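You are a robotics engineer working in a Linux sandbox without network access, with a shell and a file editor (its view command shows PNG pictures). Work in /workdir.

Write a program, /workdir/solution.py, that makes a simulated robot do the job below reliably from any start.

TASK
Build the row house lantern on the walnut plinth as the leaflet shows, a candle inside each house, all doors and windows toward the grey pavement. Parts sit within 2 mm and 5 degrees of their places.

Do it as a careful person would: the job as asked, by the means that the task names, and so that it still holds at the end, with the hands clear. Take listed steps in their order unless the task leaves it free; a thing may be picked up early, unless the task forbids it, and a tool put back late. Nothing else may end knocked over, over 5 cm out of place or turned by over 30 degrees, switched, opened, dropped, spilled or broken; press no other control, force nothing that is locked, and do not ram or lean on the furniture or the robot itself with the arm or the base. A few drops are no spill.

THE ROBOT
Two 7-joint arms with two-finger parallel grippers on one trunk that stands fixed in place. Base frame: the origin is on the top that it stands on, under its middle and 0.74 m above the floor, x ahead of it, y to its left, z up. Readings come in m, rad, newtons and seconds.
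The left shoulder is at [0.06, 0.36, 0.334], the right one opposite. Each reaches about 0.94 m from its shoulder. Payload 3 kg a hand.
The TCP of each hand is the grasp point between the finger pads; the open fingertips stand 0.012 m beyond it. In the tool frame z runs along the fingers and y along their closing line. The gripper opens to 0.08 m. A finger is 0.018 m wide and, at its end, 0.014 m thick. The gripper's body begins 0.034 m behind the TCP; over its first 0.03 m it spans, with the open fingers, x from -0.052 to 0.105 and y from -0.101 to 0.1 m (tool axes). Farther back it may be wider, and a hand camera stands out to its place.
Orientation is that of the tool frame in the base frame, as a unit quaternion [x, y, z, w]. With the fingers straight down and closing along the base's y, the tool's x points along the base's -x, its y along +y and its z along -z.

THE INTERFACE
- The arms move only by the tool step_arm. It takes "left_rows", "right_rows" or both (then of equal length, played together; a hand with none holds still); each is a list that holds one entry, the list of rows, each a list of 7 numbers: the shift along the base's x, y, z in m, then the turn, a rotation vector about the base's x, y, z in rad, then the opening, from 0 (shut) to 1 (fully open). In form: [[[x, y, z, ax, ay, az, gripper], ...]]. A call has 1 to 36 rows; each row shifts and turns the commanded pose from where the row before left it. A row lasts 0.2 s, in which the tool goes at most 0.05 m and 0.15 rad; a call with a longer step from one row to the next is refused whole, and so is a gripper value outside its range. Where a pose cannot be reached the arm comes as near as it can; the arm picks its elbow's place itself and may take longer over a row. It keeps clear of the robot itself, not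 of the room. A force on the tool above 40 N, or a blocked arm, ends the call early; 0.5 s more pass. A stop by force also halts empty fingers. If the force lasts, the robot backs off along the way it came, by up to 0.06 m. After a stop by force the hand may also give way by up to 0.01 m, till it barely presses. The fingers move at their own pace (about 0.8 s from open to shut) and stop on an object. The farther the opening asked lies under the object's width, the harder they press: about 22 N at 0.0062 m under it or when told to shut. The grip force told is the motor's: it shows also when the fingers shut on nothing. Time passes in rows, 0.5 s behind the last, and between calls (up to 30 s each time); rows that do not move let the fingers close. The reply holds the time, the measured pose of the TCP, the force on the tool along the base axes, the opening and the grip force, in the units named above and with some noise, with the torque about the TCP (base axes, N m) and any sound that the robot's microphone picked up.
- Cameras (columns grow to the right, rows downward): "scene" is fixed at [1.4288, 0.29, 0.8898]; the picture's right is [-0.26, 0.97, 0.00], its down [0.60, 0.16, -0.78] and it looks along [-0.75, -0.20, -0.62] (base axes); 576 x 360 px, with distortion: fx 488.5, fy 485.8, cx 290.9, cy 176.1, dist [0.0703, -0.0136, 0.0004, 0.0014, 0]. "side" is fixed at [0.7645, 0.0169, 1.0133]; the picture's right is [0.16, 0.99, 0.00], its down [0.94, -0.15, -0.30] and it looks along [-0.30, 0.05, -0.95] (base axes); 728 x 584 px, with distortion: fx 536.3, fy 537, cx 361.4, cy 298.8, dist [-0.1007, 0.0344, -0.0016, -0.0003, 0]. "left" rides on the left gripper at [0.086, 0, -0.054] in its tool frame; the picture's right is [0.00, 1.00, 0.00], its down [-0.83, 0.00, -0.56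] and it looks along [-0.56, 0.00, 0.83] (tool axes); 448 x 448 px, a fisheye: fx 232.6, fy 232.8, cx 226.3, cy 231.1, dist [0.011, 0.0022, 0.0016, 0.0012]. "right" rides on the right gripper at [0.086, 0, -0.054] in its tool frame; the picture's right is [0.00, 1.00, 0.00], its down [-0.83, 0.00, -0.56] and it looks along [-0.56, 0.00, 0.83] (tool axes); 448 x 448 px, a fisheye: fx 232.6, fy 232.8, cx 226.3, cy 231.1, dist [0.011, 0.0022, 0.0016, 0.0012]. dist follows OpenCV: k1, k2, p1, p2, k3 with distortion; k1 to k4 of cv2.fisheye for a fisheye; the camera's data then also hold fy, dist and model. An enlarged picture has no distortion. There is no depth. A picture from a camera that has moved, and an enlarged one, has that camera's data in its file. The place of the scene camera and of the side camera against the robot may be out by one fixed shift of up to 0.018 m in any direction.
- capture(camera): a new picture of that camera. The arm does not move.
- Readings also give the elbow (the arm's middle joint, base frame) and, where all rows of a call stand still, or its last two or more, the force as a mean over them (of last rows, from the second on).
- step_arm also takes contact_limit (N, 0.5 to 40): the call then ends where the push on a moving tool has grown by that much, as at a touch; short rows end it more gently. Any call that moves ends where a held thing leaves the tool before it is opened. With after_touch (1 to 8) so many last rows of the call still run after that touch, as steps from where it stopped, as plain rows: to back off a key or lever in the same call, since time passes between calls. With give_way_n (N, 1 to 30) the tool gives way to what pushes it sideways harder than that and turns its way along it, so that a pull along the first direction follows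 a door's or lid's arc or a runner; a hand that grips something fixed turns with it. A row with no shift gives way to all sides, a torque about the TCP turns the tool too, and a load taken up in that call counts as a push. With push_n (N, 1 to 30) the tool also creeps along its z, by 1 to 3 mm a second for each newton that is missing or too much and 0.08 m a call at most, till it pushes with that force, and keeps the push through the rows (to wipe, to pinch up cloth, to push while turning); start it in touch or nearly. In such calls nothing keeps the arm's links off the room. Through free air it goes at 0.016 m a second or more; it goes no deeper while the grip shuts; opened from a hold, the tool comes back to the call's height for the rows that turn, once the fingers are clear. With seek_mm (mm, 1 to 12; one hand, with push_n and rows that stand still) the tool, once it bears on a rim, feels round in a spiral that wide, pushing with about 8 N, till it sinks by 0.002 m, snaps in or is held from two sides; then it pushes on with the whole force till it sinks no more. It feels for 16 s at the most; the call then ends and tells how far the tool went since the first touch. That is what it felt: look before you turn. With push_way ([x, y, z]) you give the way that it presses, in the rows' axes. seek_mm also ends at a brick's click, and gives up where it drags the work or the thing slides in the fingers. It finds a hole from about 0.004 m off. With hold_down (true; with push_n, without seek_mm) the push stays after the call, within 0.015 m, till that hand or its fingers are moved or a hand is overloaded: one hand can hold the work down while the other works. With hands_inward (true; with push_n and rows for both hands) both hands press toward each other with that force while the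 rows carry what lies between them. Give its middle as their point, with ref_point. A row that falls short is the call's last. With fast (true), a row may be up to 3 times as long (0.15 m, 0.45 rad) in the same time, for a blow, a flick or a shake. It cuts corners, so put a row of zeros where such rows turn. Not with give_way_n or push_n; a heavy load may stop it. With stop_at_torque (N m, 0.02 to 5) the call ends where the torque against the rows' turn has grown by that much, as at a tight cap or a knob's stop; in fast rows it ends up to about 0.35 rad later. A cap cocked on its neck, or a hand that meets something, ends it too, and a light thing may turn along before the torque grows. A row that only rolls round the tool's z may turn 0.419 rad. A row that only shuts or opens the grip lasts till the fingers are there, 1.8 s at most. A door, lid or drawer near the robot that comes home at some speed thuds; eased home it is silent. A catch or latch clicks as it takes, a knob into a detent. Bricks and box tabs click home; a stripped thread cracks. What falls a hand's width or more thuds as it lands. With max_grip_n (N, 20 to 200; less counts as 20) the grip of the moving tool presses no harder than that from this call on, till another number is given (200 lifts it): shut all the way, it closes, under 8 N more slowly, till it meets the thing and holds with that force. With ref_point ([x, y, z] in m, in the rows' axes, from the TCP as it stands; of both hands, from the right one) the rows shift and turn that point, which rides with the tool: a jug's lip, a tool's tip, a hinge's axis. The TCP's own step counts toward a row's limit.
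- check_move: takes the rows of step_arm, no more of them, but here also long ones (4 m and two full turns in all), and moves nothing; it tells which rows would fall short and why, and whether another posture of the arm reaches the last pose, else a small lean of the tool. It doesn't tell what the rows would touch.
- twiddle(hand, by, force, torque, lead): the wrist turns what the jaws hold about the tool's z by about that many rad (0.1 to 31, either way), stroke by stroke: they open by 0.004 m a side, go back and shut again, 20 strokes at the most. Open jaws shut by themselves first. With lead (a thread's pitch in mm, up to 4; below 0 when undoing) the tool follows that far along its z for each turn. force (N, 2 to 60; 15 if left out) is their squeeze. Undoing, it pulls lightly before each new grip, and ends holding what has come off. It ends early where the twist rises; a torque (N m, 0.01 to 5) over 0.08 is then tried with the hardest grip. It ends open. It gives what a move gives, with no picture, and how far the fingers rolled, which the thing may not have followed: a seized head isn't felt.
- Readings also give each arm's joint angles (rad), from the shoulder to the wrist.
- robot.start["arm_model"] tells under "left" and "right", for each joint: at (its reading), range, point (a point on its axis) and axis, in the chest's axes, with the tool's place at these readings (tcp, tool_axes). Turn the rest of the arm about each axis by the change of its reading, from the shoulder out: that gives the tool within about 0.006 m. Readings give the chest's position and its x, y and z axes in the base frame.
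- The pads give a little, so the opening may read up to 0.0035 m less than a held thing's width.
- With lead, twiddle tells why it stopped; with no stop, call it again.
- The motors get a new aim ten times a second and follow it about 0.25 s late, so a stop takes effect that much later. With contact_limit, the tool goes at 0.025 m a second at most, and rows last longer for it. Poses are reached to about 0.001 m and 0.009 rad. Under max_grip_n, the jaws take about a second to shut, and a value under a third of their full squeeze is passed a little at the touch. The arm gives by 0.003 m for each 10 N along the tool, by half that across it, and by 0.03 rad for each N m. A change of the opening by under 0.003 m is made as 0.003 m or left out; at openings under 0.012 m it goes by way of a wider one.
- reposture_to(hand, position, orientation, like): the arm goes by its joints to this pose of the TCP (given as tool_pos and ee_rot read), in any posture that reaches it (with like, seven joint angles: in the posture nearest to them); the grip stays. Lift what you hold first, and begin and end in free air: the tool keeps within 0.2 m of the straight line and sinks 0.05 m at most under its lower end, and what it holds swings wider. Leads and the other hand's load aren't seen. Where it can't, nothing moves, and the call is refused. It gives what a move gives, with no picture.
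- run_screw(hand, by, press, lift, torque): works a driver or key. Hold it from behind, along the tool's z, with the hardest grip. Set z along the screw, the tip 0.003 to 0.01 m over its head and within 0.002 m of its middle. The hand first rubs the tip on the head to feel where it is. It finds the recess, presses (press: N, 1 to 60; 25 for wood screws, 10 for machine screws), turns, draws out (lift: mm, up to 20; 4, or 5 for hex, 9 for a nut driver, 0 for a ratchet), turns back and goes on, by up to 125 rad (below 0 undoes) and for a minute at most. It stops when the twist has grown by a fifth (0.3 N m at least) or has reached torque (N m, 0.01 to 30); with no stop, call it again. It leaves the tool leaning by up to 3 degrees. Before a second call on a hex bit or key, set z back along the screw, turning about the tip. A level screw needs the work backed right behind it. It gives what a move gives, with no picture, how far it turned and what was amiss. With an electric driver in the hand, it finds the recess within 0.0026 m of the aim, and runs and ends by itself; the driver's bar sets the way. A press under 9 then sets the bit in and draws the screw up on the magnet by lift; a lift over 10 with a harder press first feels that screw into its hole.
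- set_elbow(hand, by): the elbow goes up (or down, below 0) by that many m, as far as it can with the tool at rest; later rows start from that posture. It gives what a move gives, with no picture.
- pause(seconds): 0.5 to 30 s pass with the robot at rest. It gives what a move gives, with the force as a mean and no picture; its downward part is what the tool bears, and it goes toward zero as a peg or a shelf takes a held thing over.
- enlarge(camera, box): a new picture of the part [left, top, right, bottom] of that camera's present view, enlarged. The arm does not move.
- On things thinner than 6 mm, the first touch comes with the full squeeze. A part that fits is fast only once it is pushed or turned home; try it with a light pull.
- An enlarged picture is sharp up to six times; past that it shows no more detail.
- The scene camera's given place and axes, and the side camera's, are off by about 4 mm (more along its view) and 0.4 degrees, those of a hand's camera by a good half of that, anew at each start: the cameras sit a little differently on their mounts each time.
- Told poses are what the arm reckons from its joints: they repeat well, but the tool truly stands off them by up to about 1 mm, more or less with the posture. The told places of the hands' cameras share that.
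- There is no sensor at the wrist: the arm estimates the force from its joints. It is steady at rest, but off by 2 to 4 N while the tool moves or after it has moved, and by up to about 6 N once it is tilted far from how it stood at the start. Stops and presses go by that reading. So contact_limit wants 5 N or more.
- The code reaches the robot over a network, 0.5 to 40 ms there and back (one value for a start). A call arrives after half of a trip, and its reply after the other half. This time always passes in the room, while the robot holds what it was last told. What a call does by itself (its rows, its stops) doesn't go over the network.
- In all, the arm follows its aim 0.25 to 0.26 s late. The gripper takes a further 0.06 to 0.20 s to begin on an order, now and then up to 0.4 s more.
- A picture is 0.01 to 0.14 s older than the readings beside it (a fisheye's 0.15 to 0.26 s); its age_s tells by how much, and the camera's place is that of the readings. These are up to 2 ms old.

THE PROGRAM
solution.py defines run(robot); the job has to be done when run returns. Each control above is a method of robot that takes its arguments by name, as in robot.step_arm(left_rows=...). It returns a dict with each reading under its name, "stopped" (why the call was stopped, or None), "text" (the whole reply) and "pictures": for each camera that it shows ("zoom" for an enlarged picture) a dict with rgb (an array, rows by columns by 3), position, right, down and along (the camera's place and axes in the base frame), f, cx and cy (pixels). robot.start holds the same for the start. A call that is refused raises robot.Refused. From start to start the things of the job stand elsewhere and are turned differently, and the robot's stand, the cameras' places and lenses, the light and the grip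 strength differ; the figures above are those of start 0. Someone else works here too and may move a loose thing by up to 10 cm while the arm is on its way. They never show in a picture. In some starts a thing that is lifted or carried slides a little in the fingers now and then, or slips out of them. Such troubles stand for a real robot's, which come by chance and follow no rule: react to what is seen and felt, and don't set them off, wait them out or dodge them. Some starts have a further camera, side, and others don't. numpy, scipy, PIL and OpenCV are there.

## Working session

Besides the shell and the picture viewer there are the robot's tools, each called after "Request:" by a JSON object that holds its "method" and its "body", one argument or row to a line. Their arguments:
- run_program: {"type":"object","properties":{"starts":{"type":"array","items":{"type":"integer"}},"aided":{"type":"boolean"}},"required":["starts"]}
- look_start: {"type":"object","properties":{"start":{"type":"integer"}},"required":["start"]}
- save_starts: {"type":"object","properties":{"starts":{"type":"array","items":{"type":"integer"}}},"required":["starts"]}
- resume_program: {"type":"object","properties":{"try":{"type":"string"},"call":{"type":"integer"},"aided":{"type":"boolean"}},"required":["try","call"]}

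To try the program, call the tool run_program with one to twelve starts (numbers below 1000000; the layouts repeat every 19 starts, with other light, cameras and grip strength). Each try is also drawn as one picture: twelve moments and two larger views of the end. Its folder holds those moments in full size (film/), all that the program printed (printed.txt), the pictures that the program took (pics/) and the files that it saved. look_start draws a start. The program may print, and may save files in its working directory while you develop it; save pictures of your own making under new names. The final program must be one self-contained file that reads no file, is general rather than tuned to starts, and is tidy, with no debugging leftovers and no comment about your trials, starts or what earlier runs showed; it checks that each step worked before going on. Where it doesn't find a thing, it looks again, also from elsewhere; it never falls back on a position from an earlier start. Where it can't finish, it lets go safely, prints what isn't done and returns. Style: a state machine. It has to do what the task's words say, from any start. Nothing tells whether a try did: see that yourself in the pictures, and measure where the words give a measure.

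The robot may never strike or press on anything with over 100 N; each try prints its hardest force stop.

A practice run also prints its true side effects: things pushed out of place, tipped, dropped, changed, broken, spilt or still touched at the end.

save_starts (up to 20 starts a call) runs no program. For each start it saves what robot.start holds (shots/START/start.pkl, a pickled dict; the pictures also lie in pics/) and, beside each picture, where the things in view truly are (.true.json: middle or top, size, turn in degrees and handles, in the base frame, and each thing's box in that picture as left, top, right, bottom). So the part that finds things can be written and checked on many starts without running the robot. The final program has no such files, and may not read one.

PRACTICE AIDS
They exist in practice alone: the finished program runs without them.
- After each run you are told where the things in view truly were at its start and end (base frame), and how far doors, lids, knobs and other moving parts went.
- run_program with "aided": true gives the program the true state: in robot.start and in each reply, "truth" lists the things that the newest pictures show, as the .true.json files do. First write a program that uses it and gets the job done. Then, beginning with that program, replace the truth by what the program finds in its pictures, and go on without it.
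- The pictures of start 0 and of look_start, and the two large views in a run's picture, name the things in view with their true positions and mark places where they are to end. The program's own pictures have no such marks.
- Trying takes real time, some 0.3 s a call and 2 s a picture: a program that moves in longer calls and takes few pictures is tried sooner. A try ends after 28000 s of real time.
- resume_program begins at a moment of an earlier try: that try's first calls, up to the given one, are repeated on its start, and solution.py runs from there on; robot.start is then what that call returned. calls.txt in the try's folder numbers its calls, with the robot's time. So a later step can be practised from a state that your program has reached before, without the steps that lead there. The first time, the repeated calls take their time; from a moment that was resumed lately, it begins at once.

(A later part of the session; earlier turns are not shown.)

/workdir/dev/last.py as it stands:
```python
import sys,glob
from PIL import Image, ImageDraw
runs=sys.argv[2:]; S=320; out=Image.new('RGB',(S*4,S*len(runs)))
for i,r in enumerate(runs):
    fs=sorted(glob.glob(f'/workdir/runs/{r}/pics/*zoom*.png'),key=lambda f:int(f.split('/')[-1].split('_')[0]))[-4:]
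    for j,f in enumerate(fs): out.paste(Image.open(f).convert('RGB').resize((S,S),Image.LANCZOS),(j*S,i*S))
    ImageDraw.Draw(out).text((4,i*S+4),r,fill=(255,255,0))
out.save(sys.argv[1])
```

```bash
cd /workdir/dev; cat > end40.txt <<'EOF'
219:403 20 13 -92
220:427 -23 13 103
221:406 -18 13 121
222:388 56 13 -167
223:406 23 13 156
224:413 -5 13 -76
225:432 24 13 -14
226:428 48 13 -49
227:422 18 13 -15
228:475 -14 13 170
EOF
OMP_NUM_THREADS=1 timeout 550 python3 t_g203.py 040 end40.txt; ls ../runs | tail -12; ls ../runs/040_start219
```

```text
219 plinth [402.8  19.9] -92.2 | tree 0.9, red ground floor 0.7, chimney pot 0.6 | trees [(0.9, -0.0), (0.5, -0.1)]
220 plinth [427.7 -23.8] 103.3 | tree 1.2, chimney pot 1.1, tree 1.1 | trees [(1.1, -0.6), (1.2, -0.5)]
221 plinth [405.8 -17.6] 120.4 | tree 1.0, teal upper floor 0.5, red ground floor 0.5 | trees [(0.3, -0.2), (1.0, -0.4)]
222 plinth [387.4  55.3] -167.2 | tree 1.1, teal upper floor 0.6, red upper floor 0.6 | trees [(0.1, 0.1), (1.1, 0.2)]
223 plinth [405.9  22.9] 155.9 | chimney pot 0.9, flat roof 0.7, yellow upper floor 0.6 | trees [(0.2, -0.2), (0.5, -0.4)]
224 plinth [412.6  -4.1] -76.2 | tree 1.2, chimney pot 0.8, gable roof 0.8 | trees [(0.3, -0.5), (1.2, -0.9)]
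225 plinth [431.5  25.2] -14.2 | tree 0.8, chimney pot 0.7, yellow upper floor 0.7 | trees [(0.2, -0.6), (0.8, -0.7)]
226 plinth [428.2  47.7] -49.0 | chimney pot 1.0, gable roof 0.9, flat roof 0.9 | trees [(0.2, -0.1), (0.5, -0.0)]
227 plinth [422.   17.6] -15.0 | tree 0.7, tree 0.7, gable roof 0.5 | trees [(0.7, -0.2), (0.7, -0.6)]
228 plinth [475.3 -14.3] 170.1 | gable roof 0.9, flat roof 0.9, tree 0.8 | trees [(0.8, -0.1), (0.2, -0.1)]
039_start204
039_start206
040_start219
040_start220
040_start221
040_start222
040_start223
040_start224
040_start225
040_start226
040_start227
040_start228
calls.txt
film
film.png
pics
printed.txt
solution.py
```

```bash
cd /workdir/dev; python3 last.py /tmp/l1.png 040_start219 040_start220 040_start221 040_start222 040_start223; python3 last.py /tmp/l2.png 040_start224 040_start225 040_start226 040_start227 040_start228
```

```text
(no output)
```

View /tmp/l1.png

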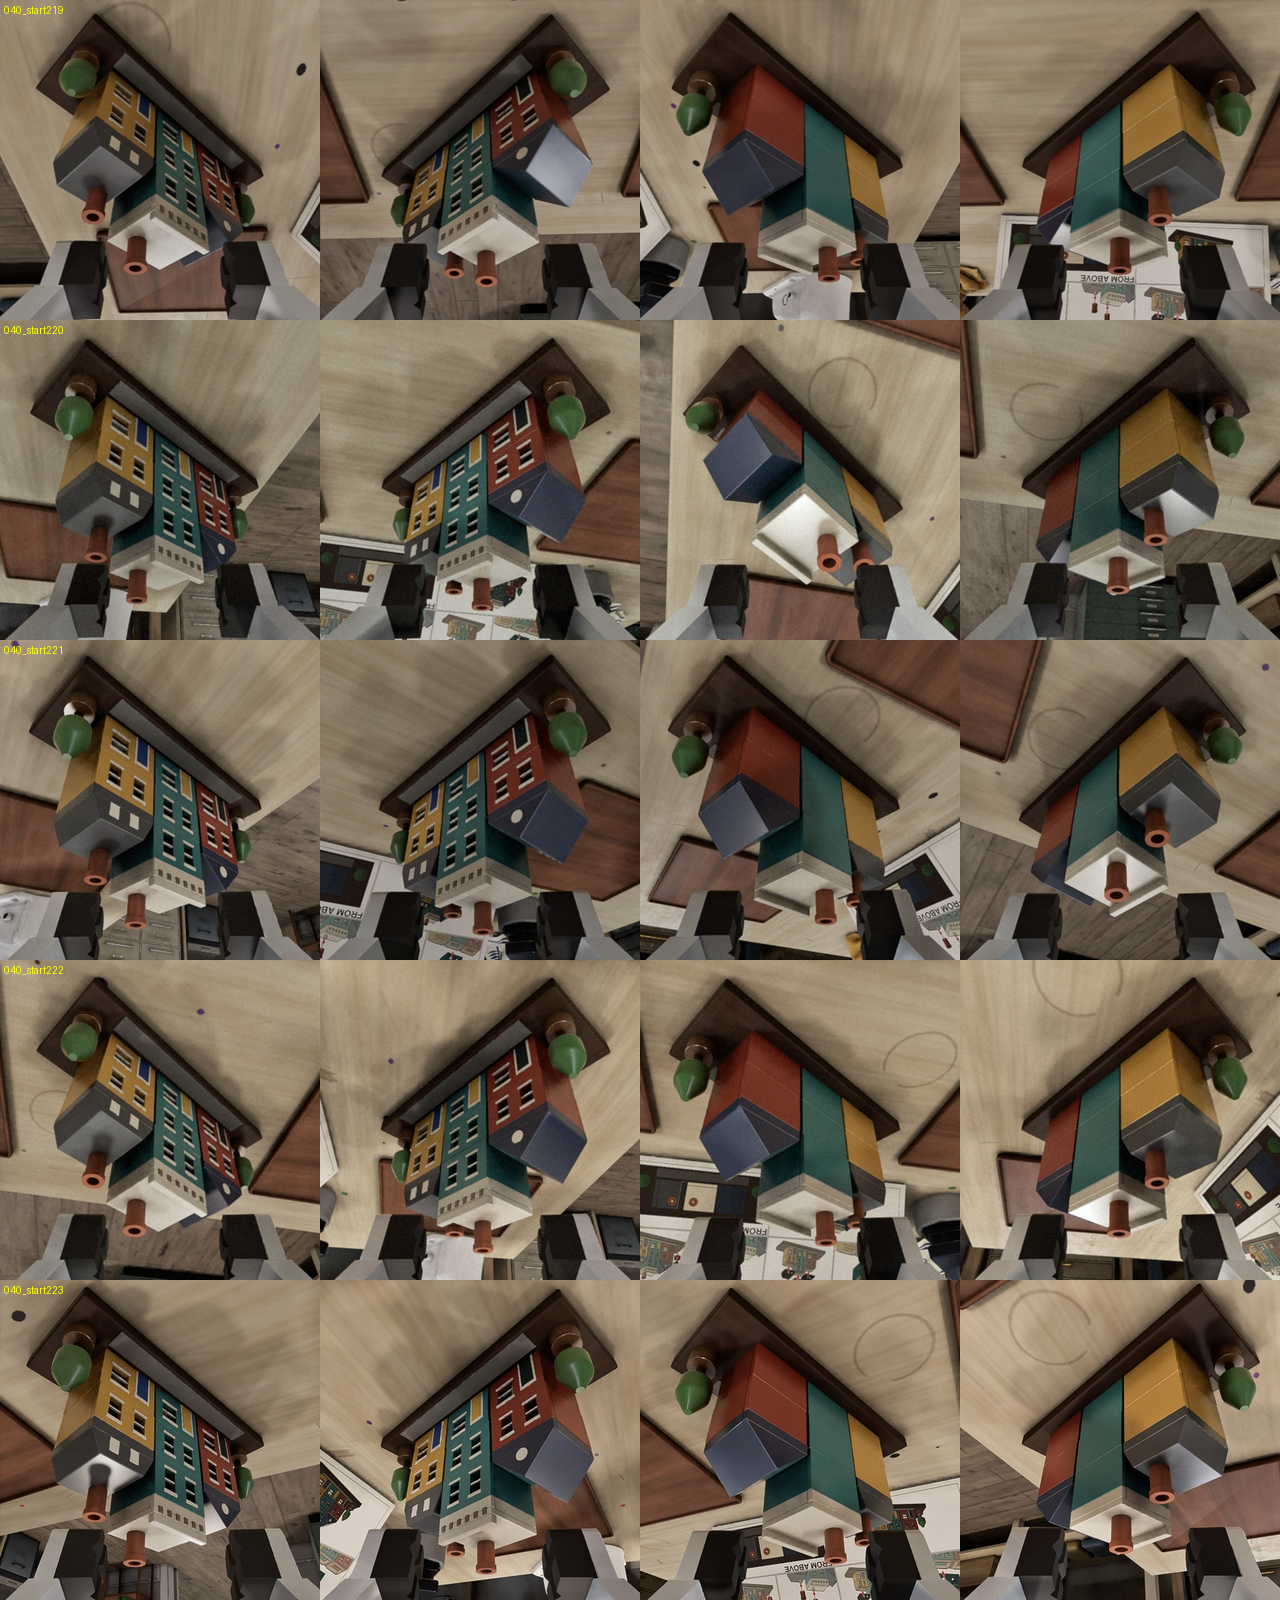

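View /tmp/l2.png

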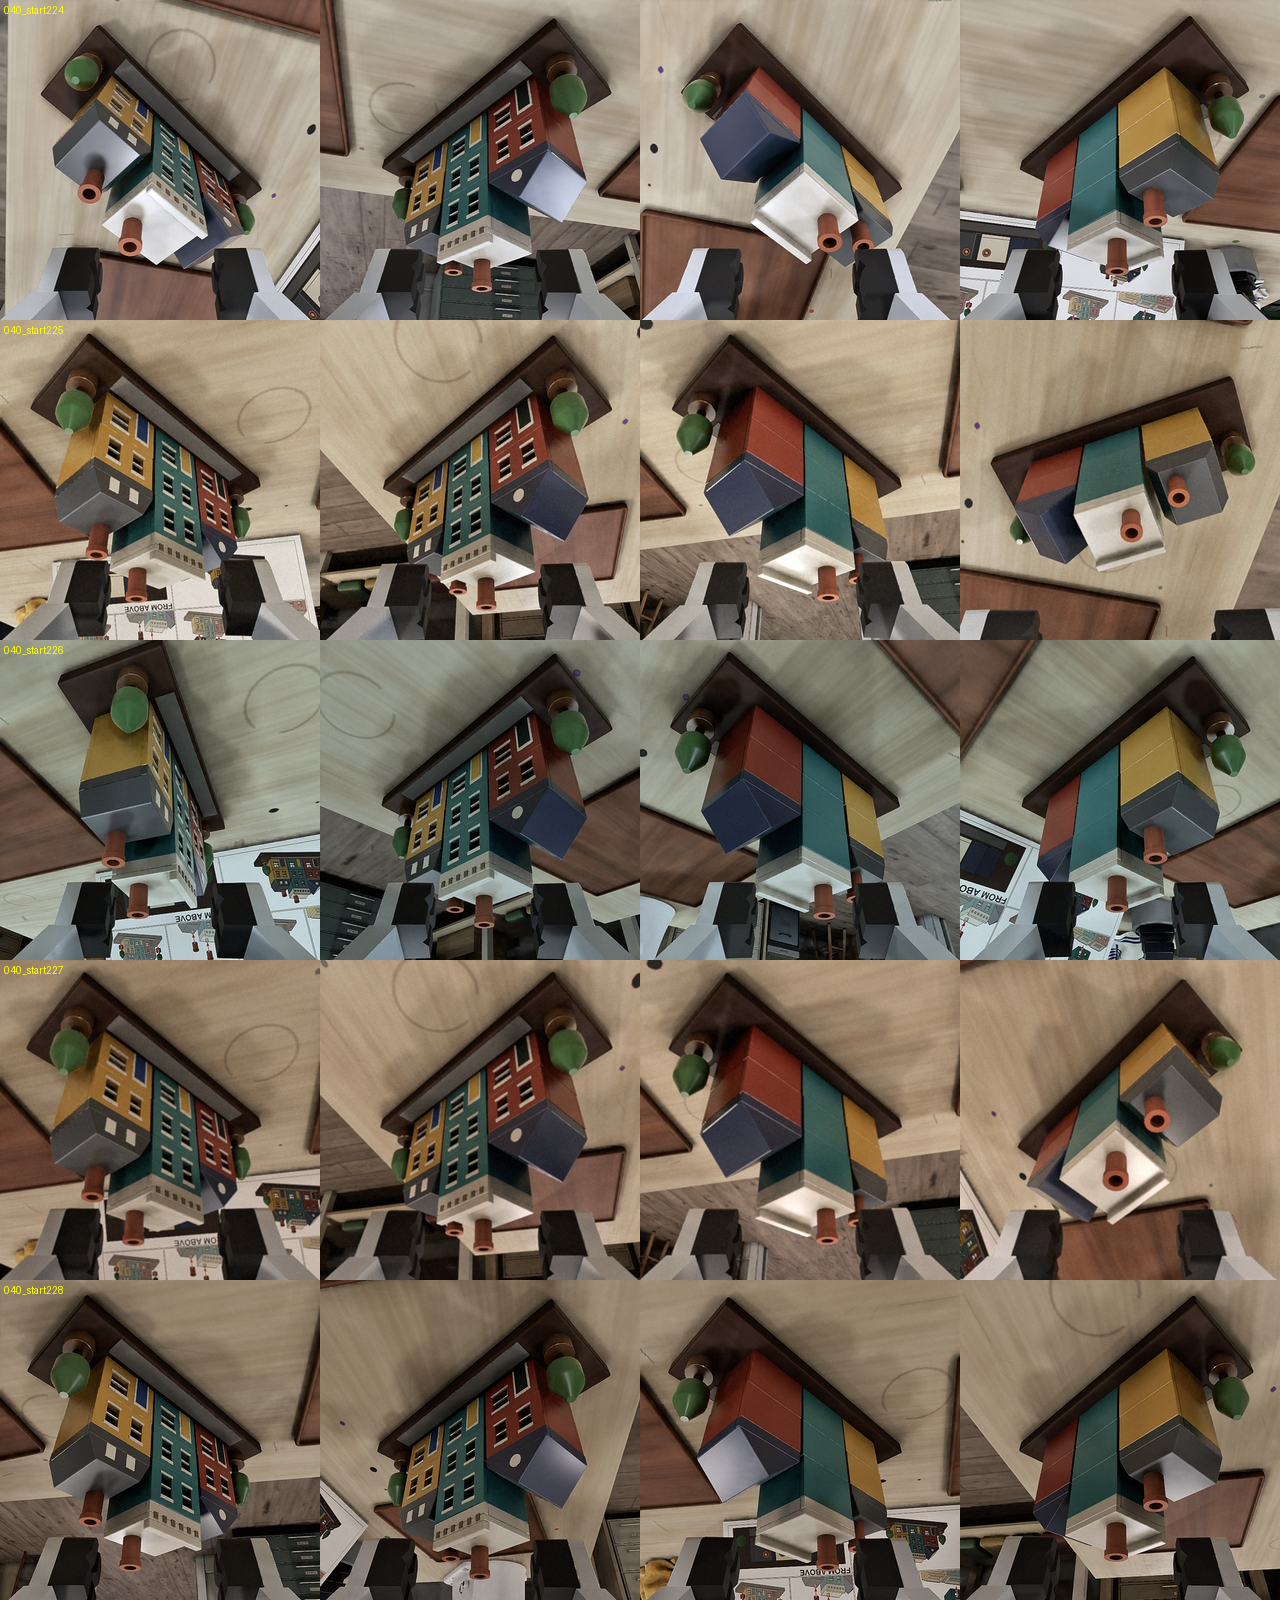

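```bash
cd /workdir; md5sum solution.py runs/040_*/solution.py | awk '{print $1}' | sort | uniq -c; for s in 219 220 221 222 223 224 225 226 227 228; do echo "== $s: $(ls -d runs/*_start$s | tr '\n' ' ')"; cat runs/040_start$s/printed.txt; tail -1 runs/040_start$s/calls.txt | cut -c1-150; done; grep -nE "open\(|pickle|truth|imwrite|np\.load|import " solution.py; cd dev; python3 lint.py
```

```text
     11 8ed8678b6a3fc458cb438af91b89e125
== 219: runs/040_start219 
Setback with the red ground floor of panel 3: the part has slipped out
Setback with the red upper floor of panel 4: there is no way to carry it
Setback with the red upper floor of panel 4: a part is set aside
Setback with the tree of panel 8: there is no way down
The lantern is built.
948 1269.0 s reposture_to
== 220: runs/040_start220 
Setback with the candle of panel 2: the fingers do not hold it
Setback with the candle of panel 2: the part has gone
Setback with the flat roof of panel 6: the part has slipped out
The lantern is built.
933 1250.6 s reposture_to
== 221: runs/040_start221 
Setback with the teal ground floor of panel 3: a part is set aside
Setback with the mansard roof of panel 6: a part is set aside
Setback with the flat roof of panel 6: it is 1.1 mm and 0.2 degrees off
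The lantern is built.
888 1196.1 s reposture_to
== 222: runs/040_start222 
Setback with the mansard roof of panel 6: a part is set aside
Setback with the chimney pot of panel 7: it is 1.7 mm and 0.0 degrees off
Setback with the tree of panel 8: there is no way down
Setback with the tree of panel 8: it does not go down
The lantern is built.
887 1189.8 s reposture_to
== 223: runs/040_start223 
Setback with the mansard roof of panel 6: a part is set aside
Setback with the tree of panel 8: the part has slipped out
Setback with the tree of panel 8: there is no way down
The lantern is built.
944 1362.1 s reposture_to
== 224: runs/040_start224 
Setback with the chimney pot of panel 7: a part is set aside
Setback with the tree of panel 8: it does not go down
The lantern is built.
849 1170.1 s reposture_to
== 225: runs/040_start225 
The lantern is built.
817 1048.5 s reposture_to
== 226: runs/040_start226 
Setback with the tree of panel 8: there is no way down
Setback with the tree of panel 8: there is no way to carry it
Setback with the tree of panel 8: a part is set aside
Setback with the tree of panel 8: there is no way down
Setback with the tree of panel 8: there is no way to carry it
Setback with the tree of panel 8: a part is set aside
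The lantern is built.
972 1259.3 s reposture_to
== 227: runs/040_start227 
The lantern is built.
787 1041.3 s reposture_to
== 228: runs/040_start228 
The lantern is built.
792 1128.3 s reposture_to
8:import heapq
9:import itertools
10:from collections import Counter
11:from dataclasses import dataclass, replace
12:from enum import Enum, auto
13:from functools import cached_property, lru_cache
15:import cv2
16:import numpy as np
17:from scipy.linalg import block_diag
18:from scipy.spatial.transform import Rotation
unused ['approach', 'calibrate', 'choose', 'finish', 'grasp', 'inspect', 'measure', 'plan', 'put_back', 'recover', 'release', 'seat', 'survey', 'take_stock', 'transport', 'verify']
2265 lines; over 120: 0 max 120
```

View /workdir/runs/040_start220/film.png

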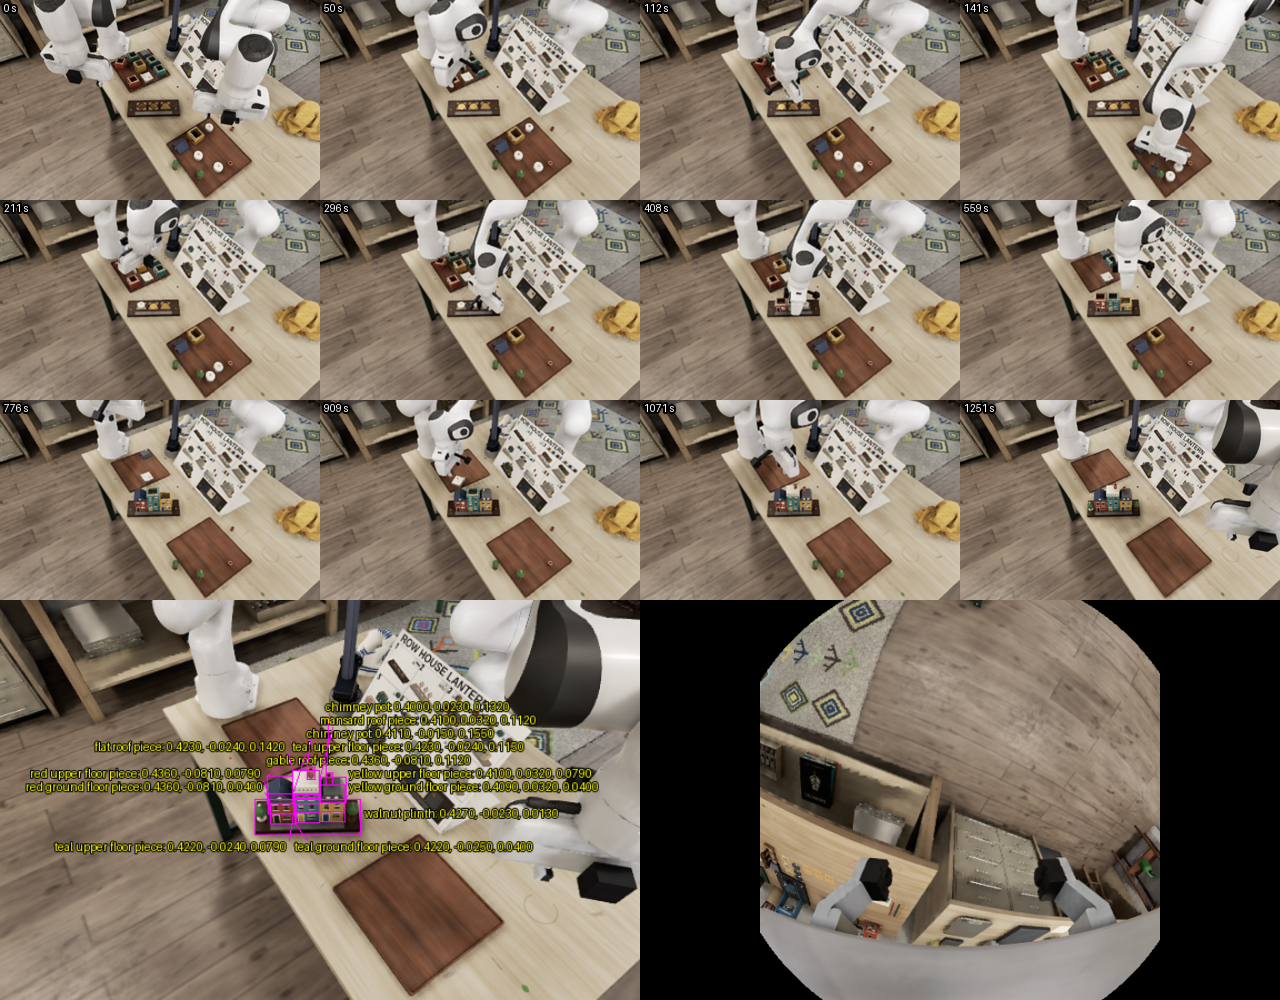

